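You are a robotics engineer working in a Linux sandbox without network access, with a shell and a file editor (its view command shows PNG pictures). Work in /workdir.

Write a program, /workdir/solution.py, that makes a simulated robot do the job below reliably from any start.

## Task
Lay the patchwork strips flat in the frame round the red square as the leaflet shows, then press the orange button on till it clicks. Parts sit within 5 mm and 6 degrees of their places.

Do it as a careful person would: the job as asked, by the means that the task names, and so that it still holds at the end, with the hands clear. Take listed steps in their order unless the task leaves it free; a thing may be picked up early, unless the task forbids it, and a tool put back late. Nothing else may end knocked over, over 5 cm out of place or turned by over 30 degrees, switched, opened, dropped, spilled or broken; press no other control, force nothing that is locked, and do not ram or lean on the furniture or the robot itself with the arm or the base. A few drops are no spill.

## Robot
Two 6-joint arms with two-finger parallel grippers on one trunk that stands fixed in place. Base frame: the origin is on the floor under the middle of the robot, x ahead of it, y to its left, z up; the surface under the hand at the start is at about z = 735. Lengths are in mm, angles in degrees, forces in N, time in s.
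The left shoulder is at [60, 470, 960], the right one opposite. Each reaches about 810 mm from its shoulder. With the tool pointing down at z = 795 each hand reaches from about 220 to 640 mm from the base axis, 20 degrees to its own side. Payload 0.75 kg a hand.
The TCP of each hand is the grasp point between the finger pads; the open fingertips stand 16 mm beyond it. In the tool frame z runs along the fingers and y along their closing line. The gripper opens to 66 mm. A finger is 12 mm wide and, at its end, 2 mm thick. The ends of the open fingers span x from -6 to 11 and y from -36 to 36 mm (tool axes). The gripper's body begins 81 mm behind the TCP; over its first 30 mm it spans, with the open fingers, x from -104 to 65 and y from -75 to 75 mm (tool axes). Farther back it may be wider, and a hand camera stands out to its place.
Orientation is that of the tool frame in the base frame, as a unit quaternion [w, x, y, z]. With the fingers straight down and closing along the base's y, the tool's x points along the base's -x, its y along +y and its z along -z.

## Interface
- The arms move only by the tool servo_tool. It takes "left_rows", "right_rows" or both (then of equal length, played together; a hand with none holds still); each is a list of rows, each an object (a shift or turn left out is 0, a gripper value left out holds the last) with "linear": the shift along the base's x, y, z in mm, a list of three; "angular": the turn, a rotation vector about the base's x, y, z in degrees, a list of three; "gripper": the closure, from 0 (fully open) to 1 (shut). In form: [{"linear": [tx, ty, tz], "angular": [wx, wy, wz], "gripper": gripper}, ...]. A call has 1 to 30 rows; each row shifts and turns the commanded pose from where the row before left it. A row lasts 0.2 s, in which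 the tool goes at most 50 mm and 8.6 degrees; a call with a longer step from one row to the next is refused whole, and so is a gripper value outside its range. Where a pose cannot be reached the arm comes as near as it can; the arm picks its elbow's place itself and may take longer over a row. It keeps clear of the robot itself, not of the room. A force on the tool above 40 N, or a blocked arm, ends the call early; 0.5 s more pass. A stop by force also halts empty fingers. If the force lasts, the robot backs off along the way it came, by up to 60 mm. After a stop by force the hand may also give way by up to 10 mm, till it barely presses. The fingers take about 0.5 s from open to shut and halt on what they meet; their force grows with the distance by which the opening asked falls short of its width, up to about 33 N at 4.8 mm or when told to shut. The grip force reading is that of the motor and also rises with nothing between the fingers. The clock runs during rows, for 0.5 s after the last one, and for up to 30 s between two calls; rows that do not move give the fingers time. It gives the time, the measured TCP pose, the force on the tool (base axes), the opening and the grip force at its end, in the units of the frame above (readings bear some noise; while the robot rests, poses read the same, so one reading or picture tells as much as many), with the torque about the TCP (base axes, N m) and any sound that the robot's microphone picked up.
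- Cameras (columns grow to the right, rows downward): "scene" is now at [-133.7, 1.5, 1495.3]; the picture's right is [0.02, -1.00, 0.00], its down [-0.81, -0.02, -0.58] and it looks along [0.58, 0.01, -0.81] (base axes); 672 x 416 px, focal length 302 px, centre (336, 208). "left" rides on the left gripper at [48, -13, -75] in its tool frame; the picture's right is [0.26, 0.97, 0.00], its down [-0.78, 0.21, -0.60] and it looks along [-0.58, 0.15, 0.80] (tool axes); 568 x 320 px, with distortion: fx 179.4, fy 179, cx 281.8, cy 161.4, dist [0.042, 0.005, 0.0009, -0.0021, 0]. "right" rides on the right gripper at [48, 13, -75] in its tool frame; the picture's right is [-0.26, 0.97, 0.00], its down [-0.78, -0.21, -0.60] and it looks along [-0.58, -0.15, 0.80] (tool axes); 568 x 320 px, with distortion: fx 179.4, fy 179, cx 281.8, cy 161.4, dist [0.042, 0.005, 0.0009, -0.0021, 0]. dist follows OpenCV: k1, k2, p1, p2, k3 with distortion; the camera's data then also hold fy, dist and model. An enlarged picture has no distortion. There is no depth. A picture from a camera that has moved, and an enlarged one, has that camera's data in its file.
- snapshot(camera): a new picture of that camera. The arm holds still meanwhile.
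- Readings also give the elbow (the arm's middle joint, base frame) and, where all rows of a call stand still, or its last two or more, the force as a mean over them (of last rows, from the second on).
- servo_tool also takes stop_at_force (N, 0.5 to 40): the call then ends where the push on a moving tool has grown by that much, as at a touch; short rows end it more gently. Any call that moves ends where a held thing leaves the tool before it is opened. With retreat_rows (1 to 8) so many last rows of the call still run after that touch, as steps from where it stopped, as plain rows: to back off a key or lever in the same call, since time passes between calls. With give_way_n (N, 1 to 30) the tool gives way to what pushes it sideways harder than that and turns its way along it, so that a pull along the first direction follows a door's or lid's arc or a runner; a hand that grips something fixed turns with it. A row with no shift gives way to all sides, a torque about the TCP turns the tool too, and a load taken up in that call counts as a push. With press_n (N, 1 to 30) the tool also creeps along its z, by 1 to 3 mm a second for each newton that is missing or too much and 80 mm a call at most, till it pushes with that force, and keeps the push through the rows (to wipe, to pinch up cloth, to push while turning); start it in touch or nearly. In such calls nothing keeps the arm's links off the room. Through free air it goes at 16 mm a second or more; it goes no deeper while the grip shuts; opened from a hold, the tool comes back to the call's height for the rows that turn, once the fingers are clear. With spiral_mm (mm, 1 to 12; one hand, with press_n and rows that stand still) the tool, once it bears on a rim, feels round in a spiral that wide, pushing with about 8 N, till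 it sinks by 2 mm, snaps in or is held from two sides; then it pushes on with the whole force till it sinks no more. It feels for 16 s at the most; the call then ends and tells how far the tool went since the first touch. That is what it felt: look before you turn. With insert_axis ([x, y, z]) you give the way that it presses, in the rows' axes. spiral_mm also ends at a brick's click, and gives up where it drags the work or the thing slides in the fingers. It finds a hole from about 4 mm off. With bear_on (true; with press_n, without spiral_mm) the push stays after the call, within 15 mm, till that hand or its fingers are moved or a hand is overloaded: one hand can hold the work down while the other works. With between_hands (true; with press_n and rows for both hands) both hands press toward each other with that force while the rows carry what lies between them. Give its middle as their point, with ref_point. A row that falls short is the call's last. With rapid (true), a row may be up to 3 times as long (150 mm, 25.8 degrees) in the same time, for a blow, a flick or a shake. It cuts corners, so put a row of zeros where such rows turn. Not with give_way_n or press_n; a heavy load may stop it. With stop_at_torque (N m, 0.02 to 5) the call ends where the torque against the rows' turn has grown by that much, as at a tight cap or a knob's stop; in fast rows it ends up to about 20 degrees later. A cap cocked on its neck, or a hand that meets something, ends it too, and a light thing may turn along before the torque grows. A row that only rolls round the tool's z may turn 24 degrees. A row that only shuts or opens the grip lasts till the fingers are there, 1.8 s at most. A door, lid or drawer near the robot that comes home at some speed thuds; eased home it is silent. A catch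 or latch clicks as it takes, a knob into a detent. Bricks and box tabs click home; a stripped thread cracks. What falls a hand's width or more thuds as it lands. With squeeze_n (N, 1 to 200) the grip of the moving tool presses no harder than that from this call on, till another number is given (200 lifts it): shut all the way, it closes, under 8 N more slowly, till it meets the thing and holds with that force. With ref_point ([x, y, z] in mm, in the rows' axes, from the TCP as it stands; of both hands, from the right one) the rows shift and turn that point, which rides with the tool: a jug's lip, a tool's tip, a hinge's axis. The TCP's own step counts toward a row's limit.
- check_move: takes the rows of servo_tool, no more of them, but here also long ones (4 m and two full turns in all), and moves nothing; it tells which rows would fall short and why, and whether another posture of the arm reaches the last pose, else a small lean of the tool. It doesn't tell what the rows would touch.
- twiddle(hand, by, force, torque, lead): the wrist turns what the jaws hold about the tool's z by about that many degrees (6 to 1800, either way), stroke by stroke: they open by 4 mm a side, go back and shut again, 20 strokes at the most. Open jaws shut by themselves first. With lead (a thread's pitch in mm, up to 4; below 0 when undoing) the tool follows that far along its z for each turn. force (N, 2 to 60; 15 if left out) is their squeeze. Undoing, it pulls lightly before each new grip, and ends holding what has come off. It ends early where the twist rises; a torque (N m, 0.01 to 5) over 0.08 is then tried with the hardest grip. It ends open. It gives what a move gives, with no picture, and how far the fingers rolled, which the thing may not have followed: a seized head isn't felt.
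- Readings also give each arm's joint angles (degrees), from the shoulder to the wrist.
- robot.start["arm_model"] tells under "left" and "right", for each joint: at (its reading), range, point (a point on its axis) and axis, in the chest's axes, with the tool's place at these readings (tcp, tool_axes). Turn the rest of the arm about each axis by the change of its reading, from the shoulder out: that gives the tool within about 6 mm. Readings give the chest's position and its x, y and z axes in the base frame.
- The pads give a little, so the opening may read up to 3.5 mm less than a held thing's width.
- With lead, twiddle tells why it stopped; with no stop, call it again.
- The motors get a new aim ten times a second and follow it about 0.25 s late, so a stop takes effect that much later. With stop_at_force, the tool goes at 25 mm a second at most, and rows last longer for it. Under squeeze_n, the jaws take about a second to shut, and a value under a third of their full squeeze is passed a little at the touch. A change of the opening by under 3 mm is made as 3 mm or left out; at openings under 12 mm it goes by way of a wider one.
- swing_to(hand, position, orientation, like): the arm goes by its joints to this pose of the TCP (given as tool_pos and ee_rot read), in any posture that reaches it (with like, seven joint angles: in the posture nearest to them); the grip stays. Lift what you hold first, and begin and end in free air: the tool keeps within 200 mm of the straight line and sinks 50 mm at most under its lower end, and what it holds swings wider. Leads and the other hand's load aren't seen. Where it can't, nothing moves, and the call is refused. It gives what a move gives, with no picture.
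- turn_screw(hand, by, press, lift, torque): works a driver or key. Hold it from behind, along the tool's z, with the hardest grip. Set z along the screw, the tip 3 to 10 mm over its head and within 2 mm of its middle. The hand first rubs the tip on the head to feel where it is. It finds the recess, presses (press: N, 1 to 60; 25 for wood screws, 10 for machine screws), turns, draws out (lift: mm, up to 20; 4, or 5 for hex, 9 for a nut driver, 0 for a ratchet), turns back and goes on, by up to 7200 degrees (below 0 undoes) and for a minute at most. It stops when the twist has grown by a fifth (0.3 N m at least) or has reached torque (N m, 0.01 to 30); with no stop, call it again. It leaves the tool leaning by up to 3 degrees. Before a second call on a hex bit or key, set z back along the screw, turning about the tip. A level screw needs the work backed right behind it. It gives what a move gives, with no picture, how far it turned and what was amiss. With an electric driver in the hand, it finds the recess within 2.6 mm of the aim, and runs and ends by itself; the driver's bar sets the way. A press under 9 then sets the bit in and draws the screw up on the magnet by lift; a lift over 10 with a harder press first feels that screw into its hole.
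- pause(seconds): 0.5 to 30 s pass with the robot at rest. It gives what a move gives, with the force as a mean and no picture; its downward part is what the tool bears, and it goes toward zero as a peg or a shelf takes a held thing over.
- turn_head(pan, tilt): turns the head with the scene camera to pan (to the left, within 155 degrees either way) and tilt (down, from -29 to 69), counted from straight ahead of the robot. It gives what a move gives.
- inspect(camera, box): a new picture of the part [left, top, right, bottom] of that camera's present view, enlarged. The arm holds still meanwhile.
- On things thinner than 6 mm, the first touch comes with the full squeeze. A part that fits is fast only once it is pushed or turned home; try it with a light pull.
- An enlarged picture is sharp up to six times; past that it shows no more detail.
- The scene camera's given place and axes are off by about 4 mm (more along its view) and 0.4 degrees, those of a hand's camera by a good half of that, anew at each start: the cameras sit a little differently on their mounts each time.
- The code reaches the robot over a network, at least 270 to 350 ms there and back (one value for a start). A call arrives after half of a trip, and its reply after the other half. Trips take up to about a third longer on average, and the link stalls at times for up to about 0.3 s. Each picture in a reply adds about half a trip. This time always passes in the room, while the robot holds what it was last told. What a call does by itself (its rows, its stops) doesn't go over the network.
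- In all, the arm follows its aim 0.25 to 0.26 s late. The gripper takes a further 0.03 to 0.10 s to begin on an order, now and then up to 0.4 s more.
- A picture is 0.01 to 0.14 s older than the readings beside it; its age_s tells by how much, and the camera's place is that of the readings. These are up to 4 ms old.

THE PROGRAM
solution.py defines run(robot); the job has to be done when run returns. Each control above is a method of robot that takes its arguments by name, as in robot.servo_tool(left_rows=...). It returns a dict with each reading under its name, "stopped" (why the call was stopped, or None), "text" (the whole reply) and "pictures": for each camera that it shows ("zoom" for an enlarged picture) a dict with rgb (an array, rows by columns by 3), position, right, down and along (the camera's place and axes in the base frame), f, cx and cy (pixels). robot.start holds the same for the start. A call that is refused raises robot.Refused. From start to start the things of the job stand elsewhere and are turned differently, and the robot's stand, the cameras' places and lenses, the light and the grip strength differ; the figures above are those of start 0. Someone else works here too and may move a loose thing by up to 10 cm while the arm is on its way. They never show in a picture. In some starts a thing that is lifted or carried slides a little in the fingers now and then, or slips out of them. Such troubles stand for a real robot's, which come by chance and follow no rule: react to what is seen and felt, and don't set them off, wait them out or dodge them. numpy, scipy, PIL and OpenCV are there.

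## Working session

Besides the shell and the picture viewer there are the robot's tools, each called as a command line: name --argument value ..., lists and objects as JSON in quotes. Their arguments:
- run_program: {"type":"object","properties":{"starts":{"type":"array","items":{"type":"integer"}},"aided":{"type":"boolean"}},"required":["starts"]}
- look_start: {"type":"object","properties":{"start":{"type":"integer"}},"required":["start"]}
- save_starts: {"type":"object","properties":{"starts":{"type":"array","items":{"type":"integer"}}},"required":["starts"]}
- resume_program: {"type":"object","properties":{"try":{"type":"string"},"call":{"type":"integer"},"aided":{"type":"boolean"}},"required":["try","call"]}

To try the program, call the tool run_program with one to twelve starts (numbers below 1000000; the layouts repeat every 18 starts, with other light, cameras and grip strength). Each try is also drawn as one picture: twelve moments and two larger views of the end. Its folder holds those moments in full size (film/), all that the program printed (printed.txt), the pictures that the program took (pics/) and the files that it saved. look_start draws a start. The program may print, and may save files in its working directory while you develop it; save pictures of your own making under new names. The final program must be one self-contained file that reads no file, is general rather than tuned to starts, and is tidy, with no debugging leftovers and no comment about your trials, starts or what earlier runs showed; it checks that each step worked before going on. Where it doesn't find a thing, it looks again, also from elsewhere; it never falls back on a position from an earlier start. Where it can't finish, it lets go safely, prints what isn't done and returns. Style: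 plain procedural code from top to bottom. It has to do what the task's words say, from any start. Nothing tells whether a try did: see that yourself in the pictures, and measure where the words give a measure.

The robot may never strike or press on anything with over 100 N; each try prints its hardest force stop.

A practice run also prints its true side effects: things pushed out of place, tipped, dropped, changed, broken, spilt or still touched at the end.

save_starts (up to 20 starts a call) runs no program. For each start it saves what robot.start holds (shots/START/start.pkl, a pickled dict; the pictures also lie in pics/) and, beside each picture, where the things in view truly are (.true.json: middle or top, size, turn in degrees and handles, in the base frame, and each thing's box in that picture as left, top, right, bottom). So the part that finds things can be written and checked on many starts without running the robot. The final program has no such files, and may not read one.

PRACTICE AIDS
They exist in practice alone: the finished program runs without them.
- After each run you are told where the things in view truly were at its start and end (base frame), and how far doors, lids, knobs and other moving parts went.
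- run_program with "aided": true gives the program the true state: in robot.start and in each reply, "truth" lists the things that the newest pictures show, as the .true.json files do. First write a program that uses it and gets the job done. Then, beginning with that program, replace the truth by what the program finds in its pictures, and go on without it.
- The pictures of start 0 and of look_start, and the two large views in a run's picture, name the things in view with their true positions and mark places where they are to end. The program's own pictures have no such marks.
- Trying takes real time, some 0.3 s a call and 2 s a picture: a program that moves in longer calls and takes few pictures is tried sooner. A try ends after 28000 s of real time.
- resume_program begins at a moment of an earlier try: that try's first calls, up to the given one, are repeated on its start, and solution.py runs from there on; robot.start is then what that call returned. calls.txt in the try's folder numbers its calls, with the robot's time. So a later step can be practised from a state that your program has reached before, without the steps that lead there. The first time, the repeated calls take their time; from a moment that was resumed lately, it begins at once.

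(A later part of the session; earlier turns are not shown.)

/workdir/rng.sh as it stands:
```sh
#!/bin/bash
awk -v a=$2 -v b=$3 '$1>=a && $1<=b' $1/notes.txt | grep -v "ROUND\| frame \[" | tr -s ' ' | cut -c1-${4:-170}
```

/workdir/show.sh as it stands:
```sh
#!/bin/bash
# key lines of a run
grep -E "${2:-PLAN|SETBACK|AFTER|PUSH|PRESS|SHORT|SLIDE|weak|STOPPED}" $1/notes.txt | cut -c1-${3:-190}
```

```bash
cd /workdir && cat src/e_look*
```

```text
# ---------------------------------------------------------------- keeping track of the table and the hands


def arm_cover(arm):
    """The gripper and forearm, as a body that hides things from the scene camera."""
    tool, q = true_pose(arm), joint_angles(arm, arm["read"])
    forearm = apply(inverse(turn(z=q[3]) @ turn(y=q[4]) @ turn(z=q[5]) @ shift(z=HAND)),
                    corners([-30, -35, -FOREARM], [30, 35, 20]))
    solids = [convex(points, 3.0, shortest=999) for points in [forearm, *(corners(*box) for box in GRIPPER_BOXES)]]
    return [{"name": "arm", "pose": tool, "solids": solids},
            {"name": "fingers", "pose": tool, "solids": finger_solids(arm["opening"], 1.5)}]


def zoom(job, point, factor):
    """An enlarged picture of the scene round a point."""
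    scene = job["scene"]
    size = np.array(scene["rgb"].shape[1::-1])
    half = size / 2 / factor
    middle = np.clip(project(scene, point), half, size - half)
    reply = job["robot"].inspect(camera="scene", box=np.r_[middle - half, middle + half].astype(int).tolist())
    covers = [cover for arm in job["arms"] for cover in arm_cover(arm)]
    return dict(as_view(reply["pictures"]["zoom"]), pose=scene["pose"], grey=scene["grey"], covers=covers)


def hand_view(job, arm):
    """A picture of the hand's camera, placed where the hand is thought to be."""
    view = as_view(job["robot"].snapshot(camera=arm["name"])["pictures"][arm["name"]])
    arm["read"] = view["pose"] @ inverse(arm["given camera"])
    tool = true_pose(arm)
    if arm["held"]:
        arm["held"]["pose"] = tool @ arm["grip"]
    view.update(pose=tool @ arm["camera"], covers=arm_cover(arm)[1:])
    grey = mat_grey(view, job["bodies"])
    arm["grey"] = view["grey"] = arm["grey"] if grey is None else grey
    return view


def fingertips(arm, pose):
    return {"name": "fingers", "colour": "grey", "pose": pose, "solids": fingertip_solids(arm["opening"])}


def place_of(bodies, piece):
    return bodies["frame"]["pose"] @ piece["place"]


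def in_frame(bodies, piece):
    return piece["pose"] is not None and beyond(bodies["frame"], OUTER, piece["pose"][:3, 3]) < 0


def move_frame(job, pose):
    """Notes a new pose of the frame, and takes along what lies in it."""
    bodies = job["bodies"]
    change = pose @ inverse(bodies["frame"]["pose"])
    for piece in pieces(bodies):
        if in_frame(bodies, piece) and all(arm["held"] is not piece for arm in job["arms"]):
            piece["pose"] = change @ piece["pose"]
    bodies["frame"]["pose"] = pose


def track_frame(job, view, least):
    """Follows a small shift of the frame, and returns the share of its edges that agree."""
    bodies, frame = job["bodies"], job["bodies"]["frame"]
    origin, spread = frame["pose"][:3, 3], flat_spread(7, 1.5)
    # The frame's edges are faint and look alike; the laid pieces tell which is which.
    meant = [dict(body, pose=place_of(bodies, body)) if body["laid"] else body for body in located(bodies)]
    links = [(view, body, spread) for body in meant if body is frame or body["laid"]]
    rough = about(origin, spread @ fit_edges(links, meant, origin)[0])
    fit = fit_body([moved_view(view, inverse(rough))], frame, located(bodies), flat_spread(1.0, 0.4))
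    note("    frame", twist_between(frame["pose"], rough @ fit["pose"])[[0, 1, 5]], fit["support"])  # dev
    unmoved = np.linalg.norm(twist_between(frame["pose"], rough @ fit["pose"])) < 2.5
    if fit["support"] < least * (0.78 if unmoved else 1):
        raise Setback("the frame is not where it was")
    move_frame(job, rough @ fit["pose"])
    return fit["support"]


def rigour(job):
    """A factor on how well pictures must agree: when setback follows setback, it is the view that is poor."""
    return 0.9 ** max(job["setbacks"] - 1, 0)


def take_look(job, arm):
    """Pictures from the hand's camera and of the hand from the scene camera."""
    frame = job["bodies"]["frame"]
    near = hand_view(job, arm)
    tool = true_pose(arm)
    at_frame = beyond(frame, OUTER, tool[:3, 3]) < 15
    far = zoom(job, frame["pose"][:3, 3] + 20 * Z if at_frame else tool[:3, 3] - 25 * Z, 4.8)
    if at_frame:
        track_frame(job, far, 0.78 * rigour(job) * frame["usual support"])
    return {"near": near, "far": far, "read": arm["read"], "fingers": fingertips(arm, tool)}


def fit_hand(job, arm, doubt, piece, look):
    """The pose of the hand, and of a piece that it holds or is near, that agrees best with the pictures."""
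    bodies, near, far, tool = job["bodies"], look["near"], look["far"], look["fingers"]["pose"]
    origin = tool[:3, 3]
    hand, still = doubt * np.diag([2, 2, 2, 0.7, 0.7, 0.7]), np.zeros((6, 6))
    guesses = [(tool, still, 0)] if not piece else ways_to_sit(arm) if arm["held"] else ways_to_lie(bodies, piece)
    marks = [(near, body, np.c_[-hand, still]) for body in located(bodies, but=piece) if body["sure"]]
    marks.append((dict(far, covers=far["covers"][::2]), look["fingers"], np.c_[hand, still]))
    if piece and not arm["held"] and near_place(bodies, piece, -1):
        # The arm hides much of the frame, so what lies there is taken from the last picture without it.
        far = job["close"]
    dev_case(job, arm, piece, doubt, look, far, guesses)  # dev
    fits = []
    for pose, spread, favour in guesses:
        own = np.c_[hand if arm["held"] else still, recentred(spread, pose, origin)]
        links = [(near, dict(piece, pose=pose), own - np.c_[hand, still]),
                 (far, dict(piece, pose=pose), own)] if piece else []
        unknowns, trusts = fit_edges(marks + links, located(bodies), origin)
        if arm["held"] and not len(trusts[-1]):
            # One picture alone is weak evidence of a slide.
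            favour *= 1.8
        fits.append({"tool": moved(tool, hand @ unknowns[:6]), "pose": about(origin, own @ unknowns) @ pose,
                     "marks": support(trusts[:len(marks)]), "support": support(trusts[-2:]), "favour": favour,
                     "many marks": sum(map(len, trusts[:len(marks)])) > 20})
        fits[-1].update(trusts=trusts, guess=len(fits) - 1)  # dev
    best = max(fits, key=lambda fit: fit["support"] + 0.5 * fit["marks"] + fit["favour"])
    dev_look(job, arm, piece, look, far, fits, best, len(marks))  # dev
    return dict(best, views=[moved_view(near, best["tool"] @ inverse(tool)), far])


def locate_hand(job, arm, doubt, piece=None, look=None):
    """Finds out where the hand truly is, and with it a piece; if the table does not fit, it searches more widely."""
    look = look or take_look(job, arm)
    fit = fit_hand(job, arm, doubt, piece, look)
    if fit["many marks"] and fit["marks"] < 0.65 * arm["usual support"]:
        wide = fit_hand(job, arm, 3.7, piece, look)
        note("  WIDE", fit["marks"], wide["marks"])  # dev
        if wide["marks"] > fit["marks"] + 0.08:
            fit = wide
    if piece and fit["support"] < 0.3:
        piece["stale"] = True
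        piece["misses"].append(piece["pose"][:3, 3])
        raise Setback(f"the {piece['name']} is not where it should be")
    agreement = fit["marks"] if fit["many marks"] or not piece else max(fit["marks"], fit["support"])
    if agreement < 0.6 * rigour(job) * arm["usual support"]:
        raise Setback("the table does not look as it did")
    arm["sightings"].append((look["read"], twist_between(look["read"], fit["tool"])))
    return fit


def calibrate(job, arm):
    """Learns how the camera sits on the hand by the outline of the fingers, then where the hand truly is."""
    links = []
    for x, y, height, opening in ((0, 400, 200, 66), (-60, 300, 140, 45), (-40, 200, 110, 30)):
        above = job["bodies"]["mat"]["pose"] @ shift(x, y * arm["side"], height)
        travel(job, arm, above @ turn(z=-50 * arm["side"]) @ DOWN, opening)
        view = dict(hand_view(job, arm), pose=arm["camera"], covers=[])
        links.append((view, fingertips(arm, np.eye(4)), -2.5 * np.eye(6, 3)))
    unknowns, trusts = fit_edges(links, [], 0 * X)
    note("mount", 2.5 * unknowns, support(trusts))  # dev
    arm["camera"] = shift(*2.5 * unknowns) @ arm["camera"]
    for doubt in (3.5, 2.0, 3.5, 2.0):
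        agreement = locate_hand(job, arm, doubt)["marks"]
        if agreement > 0.45 and doubt < 3:
            arm["usual support"] = agreement
            return
    arm["sightings"].clear()
    raise Setback(f"the {arm['name']} hand's camera does not show the table as expected")


def roll_of(pose):
    return np.degrees(np.arctan2(pose[2, 1], pose[2, 2]))


def resting(piece):
    """The piece's pose without its roll about its own length."""
    return piece["pose"] @ turn(x=-roll_of(piece["pose"]))


def flat_pose(bodies, piece, pose):
    x, y, _ = pose[:3, 3]
    return shift(x, y, ground_height(bodies, piece, pose[:3, 3]) + piece["size"][2] / 2) @ turn(z=yaw_of(pose))


def rise_of(bodies, piece):
    """How far the piece's corners are, at most, from where they would be if it lay flat."""
    flat = flat_pose(bodies, piece, piece["pose"])
    return abs(corners_of(piece, piece["pose"]) - corners_of(piece, flat))[:, 2].max()


def rolled(piece, flat, angle):
    """A piece's pose once it has rolled from lying flat onto an edge or onto its side."""
    height = abs(turn(x=angle)[2, 1:3]) @ piece["size"][1:]
    return flat @ shift(z=(height - piece["size"][2]) / 2) @ turn(x=angle)


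def ways_to_lie(bodies, piece):
    """How a piece may lie, as (pose, spread, favour): aslant, flat or on its side; by its place also propped up."""
    pose, length = piece["pose"], piece["size"][0]
    flat, is_strip = flat_pose(bodies, piece, pose), piece["turns"] == 2
    firm = own_spread(flat, [2, 2, 0.6], [2, 0, 0.5 + 100 / length])
    loose = own_spread(resting(piece), [3, 3, 3.5], [10, min(8, 400 / length), 1 + 150 / length])
    ways = [(pose, loose, 0)] + [(pose @ turn(x=90), loose, -0.02)] * (is_strip and not piece["sure"])
    if piece["ring"] == 5:
        ways += [(rolled(piece, flat @ turn(z=yaw), 90), flat_spread(3, 10), 0) for yaw in range(0, 360, 30)]
    at_place = near_place(bodies, piece, -1)
    if not at_place and not lies_level(bodies, piece, flat):
        return ways + [(leaning_pose(bodies, piece, pose), 0.5 * loose, 0.1)]
    ways += [(flat, firm, 0.17 + 0.012 * len(piece["pushes"]))] + [(rolled(piece, flat, 90), firm, 0.04)] * is_strip
    if is_strip and at_place:
        at_wall = piece["ring"] == len(RINGS)
        lift = WALL - FLOOR - 1.5 if at_wall else THICK
        ways += [(flat @ shift(z=lift / 2) @ turn(y=end * np.degrees(lift / length)), firm, 0.12) for end in (-1, 1)]
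        aside, angle = (2 * Z, 30) if at_wall else (3 * place_of(bodies, piece)[:3, 1], 50)
        ways += [(rolled(piece, shift(*aside) @ flat, way * angle), 0.6 * loose, 0.03) for way in (-1, 1)]
    return ways


def shows_hole(view, button):
    """Whether the button's underside is up, with its dark hole."""
    face = apply(button["pose"], np.mgrid[-9:10, -9:10, 7:8][..., 0].transpose(1, 2, 0))
    red = np.nan_to_num(colours_at(view, face)[..., 0])
    bright = red > 0.5 * np.median(red)
    return (ndimage.binary_fill_holes(bright) & ~bright).sum() > 8


def look_at_lying(job, arm, piece, doubt, look):
    """Finds out from two sides how a piece lies; one that does not seem to lie flat is fitted once more."""
    bodies = job["bodies"]
    for _ in range(2):
        fit = locate_hand(job, arm, doubt, piece, look)
        piece["pose"] = fit["pose"] @ turn(x=180 * (abs(roll_of(fit["pose"])) > 135))
        piece["sure"] = rise_of(bodies, piece) < 3
        if piece["sure"]:
            piece["pose"] = flat_pose(bodies, piece, piece["pose"])
            break
    if piece["ring"] == 5:
        piece["overturned"] = shows_hole(fit["views"][0], piece)
    snug = near_place(bodies, piece) and fault_of(bodies, piece) < min(3.3 + 0.3 * piece["tries"], 4.8)
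    piece["laid"] = piece["sure"] and snug and fit["support"] > 0.45
    return fit


def ways_to_sit(arm):
    """How the held piece may sit in the fingers: about as it was taken, or after a slide."""
    tool, pose = true_pose(arm), arm["held"]["pose"]
    pads = tool @ shift(3, 0, TIP - 3)
    spreads = own_spread(tool, [1.2, 0.6, 0.8], [1, 1, 0.8]), own_spread(tool, [6, 0.6, 2.5], [1, 6, 0.8])
    return [(pose, recentred(spread, pads, pose[:3, 3]), favour) for spread, favour in zip(spreads, (0.14, 0))]


def look_at_held(job, arm, doubt):
    """Finds out where the hand is and how the piece sits in its fingers."""
    fit = locate_hand(job, arm, doubt, arm["held"])
    arm["held"]["pose"], arm["grip"] = fit["pose"], inverse(fit["tool"]) @ fit["pose"]


def table_views(job):
    return [zoom(job, apply(job["bodies"]["mat"]["pose"], [0, y, 0]), 2.6) for y in (305, -305)]


def first_look(job):
    """Finds the mat and the leaflet, and learns the scene camera's true place and colour cast."""
    robot, bodies = job["robot"], job["bodies"]
    robot.turn_head(pan=0, tilt=50)
    scene = job["scene"] = as_view(robot.snapshot(camera="scene")["pictures"]["scene"])
    views = [zoom(job, np.array([440, y, MAT_Z]), 2.2) for y in (300, -300)]
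    plan = plan_view(views)
    grey = np.median(plan["tints"][plan["seen"]], 0)[:2]
    correction, agreement = find_mat([dict(view, grey=grey) for view in views], plan, bodies)
    note("mat", twist_between(scene["pose"], correction @ scene["pose"]), agreement)  # dev
    if agreement < 0.3:
        raise Setback("the mat is not to be seen")
    scene["pose"] = correction @ scene["pose"]
    scene["grey"] = np.mean([mat_grey(view, bodies) for view in views], 0)
    bodies["leaflet"]["pose"] = find_leaflet(plan, bodies)


def has_changed(plan, before, piece):
    """Whether the spot where a piece lay looks different now."""
    spot = (beyond(piece, piece["size"][:2] / 2 + 3, plan["points"]) < 0) & plan["seen"] & before["seen"]
    change = (plan["tints"] - before["tints"])[spot] * [1, 1, 0.5]
    return not spot.any() or np.mean(np.linalg.norm(change, axis=1) > 0.09) > 0.04


def near_place(bodies, piece, upright=0.8):
    """Whether a strip lies about in its place, so that a push will right it, or the square or button is on the pin."""
    if piece["pose"] is None:
        return False
    off = inverse(place_of(bodies, piece)) @ piece["pose"]
    if piece["turns"] > 2:
        return np.linalg.norm(off[:3, 3]) < 4.5 and off[2, 2] > 0.9
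    length = piece["size"][0]
    near = np.linalg.norm(off[:3, 3] / (16 + length / 4 * X)) < 1
    return near and abs(off[0, 0]) > 0.985 - 3 / length and off[2, 2] > upright


def skew_of(bodies, piece):
    """By how many degrees a piece is turned from the way it is to lie."""
    period = 360 / piece["turns"]
    return (yaw_of(piece["pose"]) - yaw_of(place_of(bodies, piece)) + period / 2) % period - period / 2


def misfit(bodies, piece):
    """How far a piece sticks out of its place: outward, at either end, and upward."""
    local = apply(inverse(place_of(bodies, piece)) @ piece["pose"], piece["solids"][0]["points"])
    ways = np.array([Y, X, -X, Z]).T
    return (local @ ways).max(0) - (piece["solids"][0]["points"] @ ways).max(0)


def fault_of(bodies, piece):
    """How badly a piece that is near its place lies there, in millimetres or their worth in degrees."""
    return max(*misfit(bodies, piece), 0.9 * abs(skew_of(bodies, piece)) * piece.get("cloth", False))


def follow_laid(bodies, views, piece):
    """Follows a shift of a piece that lies in the frame, and tells how well it shows there: 0 if not, 1 if hidden."""
    others, pose, yaw = located(bodies, but=piece), piece["pose"], 0.3 + 50 / piece["size"][0]
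    spine = apply(pose, np.linspace([-0.45, 0, 0.5], [0.45, 0, 0.5], 10) * piece["size"])
    if hidden(views[-1]["pose"][:3, 3], spine, others).mean() > 0.45:
        return 1.0
    shifts, agreement = [(flat_spread(1.3, yaw), 0)], 0
    if piece["turns"] == 2 and any(lies_level(bodies, piece, pose @ shift(x)) for x in (-7, 7)):
        shifts.append((own_spread(pose, [6, 1.5, 0], [0, 0, yaw]), 0.02))
    if piece["ring"] < 5:
        shifts.append((own_spread(pose, [10, 7, 0] if piece["ring"] else [1, 1, 0], [0, 0, 5 * yaw]), 0.15))
    for spread, margin in shifts:
        if margin < 0.1 or agreement < 0.65:
            fit = fit_body(views, piece, others, spread)
            fits_in = margin == 0 or lies_level(bodies, piece, fit["pose"]) or margin > 0.1
            better = fit["support"] > max(agreement + margin, 0.33)
            if better and fits_in and tint_error(views, piece, fit["pose"], others) < 1.2:
                piece["pose"], agreement = fit["pose"], fit["support"]
                if margin > 0.1: note("  wide", piece["name"], fit["support"], twist_between(pose, fit["pose"]), dev_err(piece, fit["pose"]))  # dev
    if len(views) == 1 and agreement < 0.5: note("  weak", piece["name"], agreement)  # dev
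    return agreement


def check_laid(views, plan, bodies, piece):
    """Makes sure that a piece still lies by its place, for its neighbours' edges can pass for its own."""
    agreement = follow_laid(bodies, views[:1], piece)
    if agreement == 0:
        piece["pose"] = None
    elif agreement < piece.get("doubted at", 0.88) - 0.08 and piece["turns"] == 2:
        piece["doubted at"] = agreement
        rival = find_piece(views, plan, bodies, piece, located(bodies, but=piece))
        gain = rival["support"] - agreement
        if gain > 0.3 or gain > 0.1 and (rival["sure"] or np.linalg.norm((rival["pose"] - piece["pose"])[:3, 3]) > 32):
            note("  rival", piece["name"], agreement, gain, rival["sure"], (rival["pose"] - piece["pose"])[:3, 3], dev_err(piece, rival["pose"]))  # dev
            piece.update(pose=rival["pose"], sure=rival["sure"], laid=piece["laid"] and rival["sure"])


def look_round(job):
    """Brings the poses of the frame and of all pieces up to date; those not found have none."""
    bodies, frame = job["bodies"], job["bodies"]["frame"]
    views = table_views(job)
    plan = plan_view(views)
    pose = find_frame(views, plan, bodies)
    frame.update(sure=True, pose=pose if frame["pose"] is None else frame["pose"])
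    move_frame(job, pose @ turn(z=90 * round((yaw_of(frame["pose"]) - yaw_of(pose)) / 90)))
    close = job["close"] = zoom(job, pose[:3, 3], 5.2)
    frame["usual support"] = track_frame(job, close, 0.4)
    for piece in pieces(bodies):
        if piece["laid"] and piece["pose"] is None:
            piece.update(pose=place_of(bodies, piece), sure=True)
        stale = piece.pop("stale", None)
        if piece["pose"] is not None and not near_place(bodies, piece):
            if has_changed(plan, job["plan"], piece) if stale is None else stale:
                piece["pose"] = None
    job["plan"] = plan
    search(views, plan, bodies)
    for piece in pieces(bodies)[::-1]:
        if near_place(bodies, piece):
            check_laid([close, *views], plan, bodies, piece)
    search(views, plan, bodies)
    dev_round(job, close)  # dev


def search_for(views, plan, bodies, wanted):
    """Looks for the wanted pieces one after the other, and returns the merits of what is found."""
    merits = []
    for piece in wanted:
        piece["pose"] = None
    for piece in wanted:
        fits = [find_piece(views, plan, bodies, piece, located(bodies))]
        if piece["tries"] and not fits[0]["sure"]:
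            # What has been in a hand may have come to lie on other pieces.
            alike = [body for body in located(bodies) if "size" not in body or body["colour"] == piece["colour"]]
            fits.append(find_piece(views, plan, bodies, piece, alike))
        fit = max(fits, key=lambda fit: fit["merit"])
        piece.update(pose=fit["pose"], sure=fit["sure"], laid=piece["laid"] and (fit["sure"] or fit["pose"] is None))
        merits.append(fit["merit"])
        if fit["pose"] is not None and (piece["tries"] or not fit["sure"] or BOT.n > 12): note("  found", piece["name"], fit["pose"][:3, 3], fit["sure"], fit["support"], np.array(fit["all"]), dev_err(piece, fit["pose"]))  # dev
    return merits


def search(views, plan, bodies):
    """Looks for the pieces whose poses are not known: the long ones first, and the pale ones last."""
    missing = sorted((piece for piece in pieces(bodies) if piece["pose"] is None),
                     key=lambda piece: (piece["colour"] in ("white", "cream"), -piece["size"][0]))
    found = [dict(piece, merit=merit) for merit, piece in zip(search_for(views, plan, bodies, missing), missing)]
    for colour in TINTS:
        alike = [piece for piece in found[::-1] if piece["colour"] == colour]
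        merits = [piece["merit"] for piece in alike]
        # A long strip that is hard to see may have been given the spot of a shorter one of its colour.
        if len(alike) > 1 and min(merits) < 0.9 and min(merits[1:]) < 1.1:
            if sum(search_for(views, plan, bodies, [bodies[piece["name"]] for piece in alike])) < sum(merits):
                for piece in alike:
                    bodies[piece["name"]].update(piece)


def search_from_above(job, piece):
    """Flies the hands' cameras over the table for a piece that the scene camera does not show."""
    bodies = job["bodies"]
    for arm in job["arms"]:
        for x, y in ((-80, 420), (40, 300), (-80, 120)):
            above = bodies["mat"]["pose"] @ shift(x, y * arm["side"], 200)
            travel(job, arm, above @ turn(y=-10) @ DOWN, WIDEST)
            views = locate_hand(job, arm, 2.5)["views"][:1]
            search(views, plan_view(views), bodies)
            if piece["pose"] is not None:
                return
        travel(job, arm, parking_pose(arm))
    raise Setback(f"the {piece['name']} is nowhere to be seen")
```

```bash
cd /workdir && cat src/c_survey*; sed -n 80,100p src/g_hands.py
```

```text
# ---------------------------------------------------------------- finding things on the table

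CELL = 2.5             # mm per cell of the plan view


def flat_spread(shift_mm, turn_deg):
    return np.diag([shift_mm, shift_mm, 0.0, 0.0, 0.0, turn_deg])


def own_spread(pose, shifts, turns):
    """A spread given in the axes of the pose."""
    return np.kron(np.eye(2), pose[:3, :3]) @ np.diag([*shifts, *turns])


def recentred(spread, pose, origin):
    """A spread of twists about the pose's origin, written as twists about another."""
    return np.r_[spread[:3] + np.cross(np.radians(spread[3:].T), origin - pose[:3, 3]).T, spread[3:]]


def plan_view(views):
    """The table from above: place, tint and fine texture of each cell."""
    fine = np.mgrid[190:880:CELL / 2, -680:680:CELL / 2, MAT_Z + 8:MAT_Z + 9][..., 0].transpose(1, 2, 0)
    colours = np.full(fine.shape, np.nan, np.float32)
    for view in views:
        colours = np.where(np.isnan(colours), colours_at(view, fine), colours)
    seen = ndimage.binary_erosion(np.isfinite(colours[..., 0]), iterations=4)
    colours = np.nan_to_num(colours)
    light = ndimage.gaussian_filter(tint(colours)[..., 2], 0.5)
    detail = ndimage.uniform_filter(abs(light - ndimage.median_filter(light, 7)), 3)
    detail = ndimage.median_filter(detail[::2, ::2], 5)
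    grain = np.percentile(detail[seen[::2, ::2]], 25)
    texture = (detail - 1.3 * grain) / (0.006 + 0.7 * grain)
    tints = tint(cv2.GaussianBlur(colours, (0, 0), 1.3))[::2, ::2]
    tints[..., :2] -= views[0]["grey"]
    return {"points": fine[::2, ::2], "tints": tints, "texture": texture, "seen": seen[::2, ::2]}


def filled(values, known):
    """The values, with the nearest known one in each cell that is not known."""
    return values[tuple(ndimage.distance_transform_edt(~known, return_distances=False, return_indices=True))]


def likeness(plan, colour):
    """How much each cell looks like the colour, be it paled by bright light or deepened by shade."""
    tints, own = plan["tints"][..., :2], np.array(TINTS[colour])
    size = np.linalg.norm(own)
    if size == 0:
        return bell(np.linalg.norm(tints, axis=-1), 0.11) * plan["seen"]
    share = tints @ own / size ** 2
    aside = np.linalg.norm(tints - share[..., None] * own, axis=-1)
    return bell(aside, 0.04 + 0.14 * size) * ramp(share, 0.25, 0.65) * ramp(share, 2.0, 1.45) * plan["seen"]


def best_matches(plan, evidence, patches, yaws, count=1, bonus=0.0):
    """Poses at which a pattern of weighted patches (x, y, length, width, weight) fits the evidence best."""
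    radius = int(max(np.hypot(abs(x) + a / 2, abs(y) + b / 2) for x, y, a, b, _ in patches) / CELL) + 1
    cells = np.mgrid[-radius:radius + 1, -radius:radius + 1, 0:1][..., 0].transpose(1, 2, 0) * CELL
    scores = []
    for yaw in yaws:
        local = apply(turn(z=-yaw), cells)
        kernel = np.zeros(local.shape[:2])
        for x, y, a, b, weight in patches:
            patch = ramp((abs(local[..., :2] - [x, y]) - [a / 2, b / 2]).max(-1), CELL / 2, -CELL / 2)
            kernel += weight * patch / patch.sum()
        scores.append(cv2.filter2D(evidence.astype(np.float32), -1, kernel, borderType=cv2.BORDER_CONSTANT))
    score, yaw = np.max(scores, 0) + bonus, np.array(yaws)[np.argmax(scores, 0)]
    found = []
    for _ in range(count):
        at = np.unravel_index(score.argmax(), score.shape)
        found.append((score[at], shift(*plan["points"][at][:2], MAT_Z) @ turn(z=yaw[at])))
        score[np.linalg.norm(plan["points"] - plan["points"][at], axis=-1) < 22] = -9
    return found


def find_mat(views, plan, bodies):
    """Finds the dark mat, and returns the correction of the scene camera that its known shape gives."""
    mat, (a, b) = bodies["mat"], MAT
    light = filled(plan["tints"][..., 2], plan["seen"])
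    relief = np.clip(light - ndimage.gaussian_filter(light, 6), -0.06, 0.06)
    border = [patch for side in (-1, 1) for out in (-1, 1) for patch in
              [(0, side * (b / 2 + 7 * out), a, 12, out),
               *((side * (a / 2 + 7 * out), end * (b / 2 - 80), 12, 160, 0.7 * out) for end in (-1, 1))]]
    eye, spread = views[0]["pose"][:3, 3], np.diag([4, 4, 5, 0.3, 0.3, 0.3])
    fits = []
    for score, pose in best_matches(plan, relief * plan["seen"], border, np.arange(-12, 12.1, 1.0), 4):
        pose = on_level(views[0], pose @ shift(z=8), MAT_Z)
        slide = recentred(flat_spread(7, 0.7), pose, eye)
        unknowns, trusts = fit_edges([(view, dict(mat, pose=pose), np.c_[-spread, slide]) for view in views], [], eye)
        agreement = min(support([trust]) for trust in trusts)
        fits.append((score * agreement, about(eye, slide @ unknowns[6:]) @ pose, unknowns[:6], agreement))
    note("mats", [(round(float(f[0] / f[3]), 2), round(float(f[3]), 2)) for f in fits])  # dev
    _, pose, unknowns, agreement = max(fits, key=lambda fit: fit[0])
    mat.update(pose=pose, sure=True)
    return about(eye, spread @ unknowns), agreement


def mat_grey(view, bodies):
    """The tint of the bare mat in a picture, or None if too little of it shows."""
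    points = apply(bodies["mat"]["pose"], np.mgrid[-170:171:10, -430:431:10, 0:1].reshape(3, -1).T)
    points = points[np.isfinite(colours_at(view, points)[:, 0])]
    if bodies["frame"]["pose"] is not None:
        points = points[beyond(bodies["frame"], OUTER, points) > 10]
    points = points[~hidden(view["pose"][:3, 3], points, located(bodies) + view["covers"])]
    return np.median(tint(colours_at(view, points)), 0)[:2] if len(points) > 60 else None


def find_frame(views, plan, bodies):
    frame = bodies["frame"]
    walls = [patch for side in (-1, 1) for patch in
             ((side * 108, 0, 14, 230, 0.25), (0, side * 108, 230, 14, 0.25),
              (side * 135, 0, 12, 230, -0.15), (0, side * 130, 230, 12, -0.15))]
    off_mat = beyond(bodies["mat"], MAT / 2, plan["points"]) > 0
    _, pose = best_matches(plan, likeness(plan, "brown"), walls, np.arange(-44, 45, 2), bonus=-1.0 * off_mat)[0]
    fit = fit_body(views, dict(frame, pose=pose), [], flat_spread(4, 1.5))
    if fit["support"] < 0.3:
        raise Setback("the frame is not to be seen")
    return fit["pose"]


def find_leaflet(plan, bodies):
    """The foot of the leaflet, by the two dark drawings in its lowest row."""
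    behind = apply(inverse(bodies["mat"]["pose"]), plan["points"])[..., 0] - MAT[0] / 2
    light = plan["tints"][..., 2]
    dark = ramp(ndimage.maximum_filter(light, (1, 45)) - light, 0.3, 0.7) * plan["seen"] * (behind > 0)
    pattern = [(65, 0, 70, 85, 1), (60, -136, 70, 70, 1), (12, -65, 18, 220, -0.8),
               (65, -72, 70, 35, -0.5), (65, 60, 70, 16, -0.3), (60, -195, 70, 20, -0.4)]
    return best_matches(plan, dark, pattern, np.arange(-16, 17, 2), bonus=-1.0 * (behind < 0))[0][1] @ shift(z=-6)


def on_level(view, pose, z):
    """The pose slid along the line of sight to the height z."""
    sight = pose[:3, 3] - view["pose"][:3, 3]
    return shift(*sight * (z - pose[2, 3]) / sight[2]) @ pose


def ground_height(bodies, piece, point):
    """The height of what a piece would lie on with its middle at this point."""
    below = [other["pose"][2, 3] + THICK / 2 for other in pieces(bodies) if other["name"] != piece["name"]
             and other["pose"] is not None and other["sure"] and beyond(other, other["size"][:2] / 2, point) < 3]
    if beyond(bodies["frame"], INNER, point) < 0:
        below.append(MAT_Z + FLOOR)
    return max(below + [MAT_Z if beyond(bodies["mat"], MAT / 2, point) < 0 else TABLE_Z])


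def leaning_pose(bodies, piece, pose):
    """How the piece would come to rest on whatever lies below it."""
    foot, half = shift(*pose[:2, 3]) @ turn(z=yaw_of(pose)), piece["size"] / 2
    sole = np.mgrid[-1:1:41j, -1:1:15j, 0:1].reshape(3, -1).T * (half - 1.5)
    sole = sole[clearance(sole, [dict(piece, pose=np.eye(4))]) < -1]
    levels, normal = np.arange(TABLE_Z, MAT_Z + 45), Z
    for _ in range(3):
        under = sole * np.sqrt(1 - normal ** 2) - half[2] * normal * [1, 1, 0]
        points = apply(foot, under)
        inside = clearance(points[:, None] + levels[:, None] * Z, located(bodies, but=piece)) < 0.1
        floor = np.where(beyond(bodies["frame"], OUTER, points) < 0, MAT_Z + FLOOR, TABLE_Z)
        # The lowest plane that is above all these points.
        plane = linprog(Z, -(under + Z), -np.maximum((inside * levels).max(1), floor), bounds=(None, None)).x
        normal = unit(np.r_[-plane[:2].clip(-1, 1), 1])
    tilt = np.degrees(np.arccos(normal[2])) * unit(np.cross(Z, normal))
    pose = foot @ shift(z=plane[2] + half[2] / normal[2]) @ turn(*tilt)
    return pose @ turn(z=np.degrees(np.arctan2(pose[2, 1], pose[2, 0] + 1e-3))) if piece["ring"] == 5 else pose


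def loose_spread(view, piece, pose):
    """What one picture leaves open about a piece that may lean on something."""
    tip = min(8, 450 / piece["size"][0])
    spread = own_spread(pose, [2.5, 2.5, 0], [10, tip, tip / 2 + 1])
    spread[:3, 2] = 5 * unit(pose[:3, 3] - view["pose"][:3, 3])
    return spread


def corners_of(piece, pose):
    return apply(pose, corners(-piece["size"] / 2, piece["size"] / 2))


def lies_level(bodies, piece, pose):
    """Whether a piece can lie flat there, and does not hang over the mat's edge or reach into something."""
    edge = beyond(bodies["mat"], MAT / 2, np.r_[corners_of(piece, pose), [pose[:3, 3]]])
    tipping = edge[-1] > -4 and edge.min() < 3 and beyond(bodies["frame"], INNER, pose[:3, 3]) > 0
    section = np.mgrid[-0.5:0.5:21j, -0.5:0.5:5j, -0.5:0].reshape(3, -1).T * (piece["size"] - [1, 1, 6])
    section = section[clearance(section, [dict(piece, pose=np.eye(4))]) < 0]
    certain = [body for body in located(bodies, but=piece) if body["sure"]]
    return not tipping and clearance(apply(pose, section), certain).min() > -2.9


def fit_lying(views, piece, pose, bodies):
    """Fits a piece near pose as lying flat, and failing that as lying aslant, or the square as standing on edge."""
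    others = located(bodies, but=piece)
    length, _, thick = piece["size"]
    level = shift(*pose[:3, 3]) @ turn(z=yaw_of(pose))
    level = on_level(views[0], level, ground_height(bodies, piece, pose[:3, 3]) + thick / 2)
    flat = fit_body(views, dict(piece, pose=level), others,
                    own_spread(level, [4.5, 3, 0], [0, 0, 2 + 200 / length]))
    flat["sure"] = flat["support"] > 0.62 and lies_level(bodies, piece, flat["pose"])
    if flat["sure"]:
        return flat
    start = on_level(views[0], flat["pose"], level[2, 3] + 4)
    if piece["ring"] == 5:
        return dict(flat, pose=leaning_pose(bodies, piece, start))
    fits = [fit_body(views, dict(piece, pose=start), others, loose_spread(views[0], piece, start))]
    if piece["ring"] == 0 and fits[0]["support"] < 0.62:
        middle = on_level(views[0], level, level[2, 3] + (length - thick) / 2)
        fits += [fit_body(views, dict(piece, pose=middle @ turn(z=yaw) @ turn(x=90)), others, flat_spread(5, 9))
                 for yaw in range(0, 180, 20)]
    return dict(max(fits, key=lambda fit: fit["support"]), sure=False)


def tint_error(views, piece, pose, others):
    """How far the colour seen where the piece should be is from its own, in units of what is usual."""
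    points = apply(pose, np.mgrid[-0.42:0.42:100j, -0.25:0.25:5j, 0.3:1].reshape(3, -1).T * piece["size"])
    own, errors = np.array(TINTS[piece["colour"]]), []
    for view in views:
        colours = colours_at(view, points)
        colours[hidden(view["pose"][:3, 3], points + 4 * Z, others + view["covers"])] = np.nan
        patches = colours.reshape(10, 10, 5, 3)
        tints = tint(patches.mean((1, 2)))[:, :2] - view["grey"]
        error = np.linalg.norm(tints - own, axis=1) / (0.09 + 0.3 * np.linalg.norm(own))
        # The frame's floor is nearly the colour of the cream and yellow cloth, but it is smooth.
        smooth = np.log(patches[..., 2] + 6).std(1).mean(1) < 0.055
        error[smooth & (np.linalg.norm(tints - TINTS["wood"], axis=1) < 0.05)] += 2
        errors += list(error[np.isfinite(error)])
    return np.mean(errors) if errors else 0.0


def find_piece(views, plan, bodies, piece, ruled_out):
    """Searches all the table but where the things ruled out are seen; returns the best fit."""
    others = located(bodies, but=piece)
    length, width, _ = piece["size"]
    evidence = likeness(plan, piece["colour"])
    local = apply(inverse(bodies["mat"]["pose"]), plan["points"])
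    off_mat = beyond(bodies["mat"], MAT / 2, plan["points"])
    covered = np.zeros(evidence.shape, np.uint8)
    for body in ruled_out:
        for solid in body["solids"] if body["name"] != "mat" else []:
            shadow = [on_level(views[0], shift(*p), MAT_Z + 8)[:2, 3] for p in apply(body["pose"], solid["points"])]
            cells = np.rint((shadow - plan["points"][0, 0, :2]) / CELL).astype(np.int32)
            cv2.fillConvexPoly(covered, cv2.convexHull(cells[:, ::-1].copy()), 1)
    if piece["colour"] in ("white", "cream"):
        on_wood = beyond(bodies["frame"], OUTER, plan["points"]) < 0
        bare = (off_mat < -7) & ~on_wood
        woven = ramp(plan["texture"] - on_wood, 0.3, 1.3)
        light = plan["tints"][..., 2]
        plain = bare & plan["seen"] & ~ndimage.binary_dilation(covered, iterations=4)
        usual = ndimage.median_filter(filled(light, plain), footprint=(np.indices((41, 41)) % 5).sum(0) == 0)
        evidence *= np.where(bare, ramp(light - usual, 0.15, 0.4) * (0.5 + 0.5 * woven), woven)
    evidence = evidence * (1 - covered)
    pattern = [(0, 0, length - 2, width - 2, 1)] + [patch for side in (-1, 1) for patch in (
        (side * (length / 2 + 13), 0, 8, width - 4, -0.45), (0, side * (width / 2 + 15), length, 6, -0.25))]
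    bonus = -0.15 * ramp(off_mat, 0, 100) - 1.0 * ((off_mat > 140) | (local[..., 0] < -MAT[0] / 2 - 30))
    fits = [{"pose": None, "sure": False, "support": 0.0, "merit": 0.45}]
    matches = best_matches(plan, evidence, pattern, np.arange(0, 360 / piece["turns"], 5), 3, bonus)
    for score, pose in matches:
        if score > max(0.15, matches[0][0] - 0.3):
            fit = fit_lying(views, piece, pose @ shift(z=8), bodies)
            fit["merit"] = fit["support"] + 0.5 * score - 0.2 * tint_error(views, piece, fit["pose"], others)
            fit["merit"] -= sum(0.15 for spot in piece["misses"] if np.linalg.norm(fit["pose"][:3, 3] - spot) < 30)
            spine = apply(fit["pose"], np.linspace(-0.45, 0.45, 10)[:, None] * length * X)
            fit["merit"] -= np.mean(clearance(spine, [b for b in ruled_out if b["colour"] == piece["colour"]]) < 0)
            fit["score"] = score  # dev
            fits.append(fit)
    for fit in fits: fit["all"] = sorted([round(f["merit"], 2) for f in fits[1:]])  # dev
    return max(fits, key=lambda fit: fit["merit"])

    piece.pop("overturned", None)

    # The fingers centre the piece and square it up; only its place and pitch between them stay as they were.
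    spin = turn(z=yaw_of(plan["take"] @ turn(z=90)) - 90)
    grip = inverse(true_pose(arm)) @ resting(piece) @ spin
    along = unit(grip[:3, 0] * [1, 0, 1])
    grip[:3] = np.c_[along, Y, np.cross(along, Y), grip[:3, 3] * [1, 0, 1]]
    arm.update(held=piece, grip=grip @ inverse(spin) @ turn(x=plan["roll"]))
    arm["refuge"] = piece["pose"] if plan["base"] is bodies["frame"] else plan["base"]["pose"] @ plan["end"]
    arm["put-downs"] = 0
    note("  shut", arm["opening"], "depth", corners_of(piece, piece["pose"])[:, 2].max() - apply(true_pose(arm), finger_points(20, [0]))[..., 2].min())  # dev
    piece.update(sure=False, laid=False)
    lift_hand(arm, 20)
    if not holds_something(arm):
        raise Setback(f"the {piece['name']} is not in the fingers")
    piece["hemmed in"] = False
    piece.pop("doubted at", None)


def tool_for(arm, plan, offset):
    """The tool pose that brings the held piece to its end, shifted by offset."""
```

```bash
cd /workdir && ./rng.sh runs/040_start77 375 392 220; ./rng.sh runs/040_start77 476 500 220; cat runs/040_start77/printed.txt | tail
```

```text
375 DROP yellow 100 mm strip 0.05
378 travel 1 0.0
379 SETBACK the yellow 100 mm strip slipped out
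380 travel 16 0.0
384 travel 7 0.0
387 look [-0.9 1. -0.7 1.1 -0.2 0.1] marks 0.79/175 fing 0.97/12
387 found yellow 100 mm strip [413.9 336.6 765. ] True 0.71 [0.5] ERR [ 0.9 443.1 9. ] yaw -79.9 tilt 0/0
388 travel 7 0.0
392 PLAN yellow 100 mm strip left mat cost 6.83 direct inf grip [ -8.8 180. 28. ] slant 0 roll 0 [435. -32.6]
392 travel 12 0.0
476 look [-0.7 0.5 -0. 0.1 -0. 0.1] marks 0.72/150 fing 0.90/15 piece 0.91/40 0.96/59 g 2 [0.95, 0.67, 0.94, 0.51] [ 2.1 -1. -1.7 -0.5 -0.8 -0.1] ERR [-0.1 -1.3 0.1] yaw 0.3 tilt 1/0
476 AFTER cream 180 mm strip False True 0.94
477 travel 12 0.0
481 travel 7 0.0
484 look [-0.3 -0.2 -0.2 0.1 -0.1 0.1] marks 0.73/117 fing 0.97/12
484 travel 6 0.0
487 look [ 1.1 0.1 -0.2 0.4 0.2 -0.1] marks 0.86/150 fing 0.90/12
487 travel 7 0.0
490 look [-1.4 -0.6 -0.4 0.3 0. 0.1] marks 0.82/364 fing 0.63/15
490 found yellow 100 mm strip [ 413.2 -107. 756. ] True 0.73 [0.2 0.4 1. ] ERR [ 0.2 -0.4 0. ] yaw 0.3 tilt 0/0
491 travel 15 0.0
Looking again: the teal 60 mm strip slipped out
Looking again: the yellow 100 mm strip slipped out
Looking again: the yellow 100 mm strip is not in the fingers
Looking again: the yellow 100 mm strip is not in the fingers
Not done. Not in place: yellow 100 mm strip, green 100 mm strip, purple 120 mm strip, pink 120 mm strip, white 140 mm strip, blue 140 mm strip, teal 160 mm strip, yellow 160 mm strip, cream 180 mm strip, purple 180 mm strip, green 200 mm strip, orange button
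calls 495 real 868 cpu 149
```

```bash
cd /workdir && ./show.sh runs/040_start79 "DROP|found|PLAN|PUSH|AFTER|SETB|rival|shut" 190 | tail -32; echo; ./show.sh runs/040_start72 "DROP|found|PLAN|PUSH|AFTER|SETB|rival|shut" 190 | tail -22; cat rounds.py; cat t59.py; ls runs/040_start77 | head -30
```

```text
275   shut 18.5 depth 6.14
295 AFTER teal 60 mm strip True [ 0.6  2.  -2.   0. ] 0.9
298 PLAN blue 80 mm strip left frame cost 0.18 direct 0.18 grip [ -7.5 180.   21. ] slant 0 roll 0 [408.3  15.5]
307   shut 18.5 depth 6.37
326 AFTER blue 80 mm strip True [-0.  -0.1  0.3  0. ] 0.87
329 PLAN cream 80 mm strip right mat cost 3.16 direct inf grip [ -4.6 180.    7. ] slant 0 roll 0 [ 451.8 -390.8]
337   shut 18.7 depth 16.68
350 AFTER cream 80 mm strip False True 0.78
355 PLAN cream 80 mm strip right frame cost 0.21 direct 0.21 grip [ -7.5 180.   21. ] slant 0 roll 0 [458.4 -14.5]
363   shut 18.5 depth 7.33
384 AFTER cream 80 mm strip True [ 0.8  0.3 -0.3  0. ] 0.9
387 PLAN yellow 100 mm strip left frame cost 1.71 direct 1.71 grip [-32.8 180.   28. ] slant 0 roll 0 [418.3 -64.5]
395   shut 18.5 depth 6.65
397 DROP yellow 100 mm strip 0.01
401 SETBACK the yellow 100 mm strip slipped out
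412   found yellow 100 mm strip [485.7 282.8 765. ] True 0.78 [0.6] ERR [ 67.4 362.3   7. ] yaw -77.1 tilt 0/90
417 PLAN yellow 100 mm strip left frame cost 3.57 direct 3.57 grip [44.8  0.  28. ] slant 0 roll 0 [418.3 -64.5]
420 SETBACK the yellow 100 mm strip lies otherwise than it seemed
425 PLAN yellow 100 mm strip left mat cost 6.48 direct inf grip [15.  0.  0.] slant 0 roll 0 [573.8 371.8]
433   shut 18.5 depth 10.92
446 AFTER yellow 100 mm strip False True 0.73
451   found teal 160 mm strip [549.7 213.6 749. ] True 0.88 [1.3] ERR [-1.6  0.1  0. ] yaw 0.5 tilt 0/0
451   found cream 180 mm strip [530.4 338.5 765. ] True 0.76 [0.6 0.6 0.9] ERR [-15.  -6.  16.] yaw -0.1 tilt 0/0
451 PLAN yellow 100 mm strip left frame cost 3.88 direct 3.88 grip [-32.8 180.   28. ] slant 0 roll 0 [418.3 -64.5]
454 SETBACK the yellow 100 mm strip lies otherwise than it seemed
459 PLAN yellow 100 mm strip left mat cost 12.64 direct inf grip [  9. 180.   0.] slant 0 roll -90 [388.3 399.4]
467   shut 0.0 depth 10.95
468 SETBACK the yellow 100 mm strip is not in the fingers
482   found yellow 100 mm strip [455.3 -85.7 759.4] False 0.39 [0.5 0.5 0.6] ERR [36.9 -6.1  1.4] yaw -16.9 tilt 2/90
487 PLAN yellow 100 mm strip right mat cost 3.19 direct inf grip [-5.9  0.  14. ] slant 0 roll 0 [ 469.3 -215.1]
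490 SETBACK the yellow 100 mm strip is not where it should be
514   found yellow 100 mm strip [425.3 -81.5 757.6] False 0.51 [0.1 0.3 0.8] ERR [ 6.9 -2.  -0.4] yaw -0.1 tilt 16/90

228   shut 18.4 depth 7.38
246 AFTER pink 60 mm strip True [-0.1 -0.4  0.5  0. ] 0.94
249 PLAN teal 60 mm strip left frame cost 0.31 direct 0.31 grip [-10.6   0.   -7. ] slant 0 roll 0 [380.  -23.9]
258   shut 18.4 depth 6.18
277 AFTER teal 60 mm strip True [ 0.1 -2.   2.1 -0. ] 0.92
280 PLAN blue 80 mm strip left mat cost 9.83 direct inf grip [ 8.8  0.  28. ] slant -8 roll 0 [419.7 270. ]
289   shut 22.1 depth 17.65
302 AFTER blue 80 mm strip False True 0.9
307 PLAN blue 80 mm strip left frame cost 0.02 direct 0.02 grip [ 6.1  0.  14. ] slant 0 roll 0 [410.5  15.8]
317   shut 18.4 depth 7.05
340 AFTER blue 80 mm strip True [-0.3 -0.9  0.9  0. ] 0.92
343 PLAN cream 80 mm strip right frame cost 0.2 direct 0.2 grip [ 7.5  0.  21. ] slant 0 roll 0 [460.9 -15.1]
351   shut 18.4 depth 6.21
354 DROP cream 80 mm strip 0.13
359 SETBACK the cream 80 mm strip slipped out
364   found cream 80 mm strip [461.6 -48.3 756. ] True 0.78 [1.2] ERR [ 12.7  -1.4 -16. ] yaw -0.7 tilt 0/0
364 PUSH cream 80 mm strip 1 [  1.   33.5 -33.4   0. ]
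381 AFTER cream 80 mm strip True [-3.2  0.8 -0.3  0. ] 0.73
404 SETBACK the yellow 40 mm strip is nowhere to be seen
427 SETBACK the yellow 40 mm strip is nowhere to be seen
450 SETBACK the yellow 40 mm strip is nowhere to be seen
473 SETBACK the yellow 40 mm strip is nowhere to be seen
from cases import *
def rounds(run):
    """recorded look_rounds: views, close view, bodies (frame as noted, laid pieces at their places), truth offsets"""
    c=next(cases(run)); P={e['n']:(e,p) for e,p in run_pics(run)}
    for l in open(run+'/notes.txt'):
        m=re.match(r'(\d+) ROUND frame \[(.*?)\] (\S+)(.*)',l)
        if not m: continue
        n=int(m[1]); B=make_bodies()
        for k in('mat','leaflet'): B[k].update(pose=c['poses'][k][0],sure=k=='mat')
        B['frame'].update(pose=shift(*map(float,m[2].split()),MAT_Z)@turn(z=float(m[3])),sure=True)
        view=lambda k:dict(as_view(load(P[k][1])),pose=c['far']['pose'],grey=c['far']['grey'])
        k=n-1
        while P[k][0]['kw']['box'][2]-P[k][0]['kw']['box'][0]<200: k-=1
        T=P[n][0]['out'].get('truth') or []; fr=[t for t in T if t['name'].startswith('patchwork')]; true={}
        for p in pieces(B):
            if ' %s%d('%(p['colour'][:2],p['size'][0]) in m[4]:
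                p.update(pose=place_of(B,p),sure=True,laid=True)
                for t in T:
                    if fr and t['name'].split()[0]==p['colour'] and abs(max(t['size'])-p['size'][0])<3:
                        F=shift(*fr[0]['centre'][:2],MAT_Z)@turn(z=float(m[3])); true[p['name']]=(apply(inverse(F@p['place']),t['centre']),t['tilt'])
        yield dict(n=n,B=B,views=lambda k=k:[view(k-1),view(k)],close=lambda n=n:view(n),true=true,frame=fr[0] if fr else None)
from cases import *
r,n=sys.argv[1],int(sys.argv[2])
for c in cases(r):
    if c['n']==n:
        ims=[load(f)['rgb'] for f in c['files']]
        ims=[cv2.resize((255*(i/255)**.7).astype(np.uint8),None,fx=k,fy=k,interpolation=cv2.INTER_CUBIC) for i,k in zip((ims[0],ims[2]),(2,1.69))]
        w=min(i.shape[1] for i in ims)
        cv2.imwrite('pics/m.png',np.vstack([i[:,:w] for i in ims])[:,:,::-1]); break
calls.txt
cases.pkl
film
film.png
log.pkl
look0017.jpg
look0019.jpg
look0029.jpg
look0031.jpg
look0036.jpg
look0039.jpg
look0045.jpg
look0048.jpg
look0054.jpg
look0062.jpg
look0065.jpg
look0071.jpg
look0074.jpg
look0080.jpg
look0088.jpg
look0091.jpg
look0102.jpg
look0105.jpg
look0111.jpg
look0114.jpg
look0129.jpg
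look0135.jpg
look0138.jpg
look0145.jpg
look0148.jpg
```

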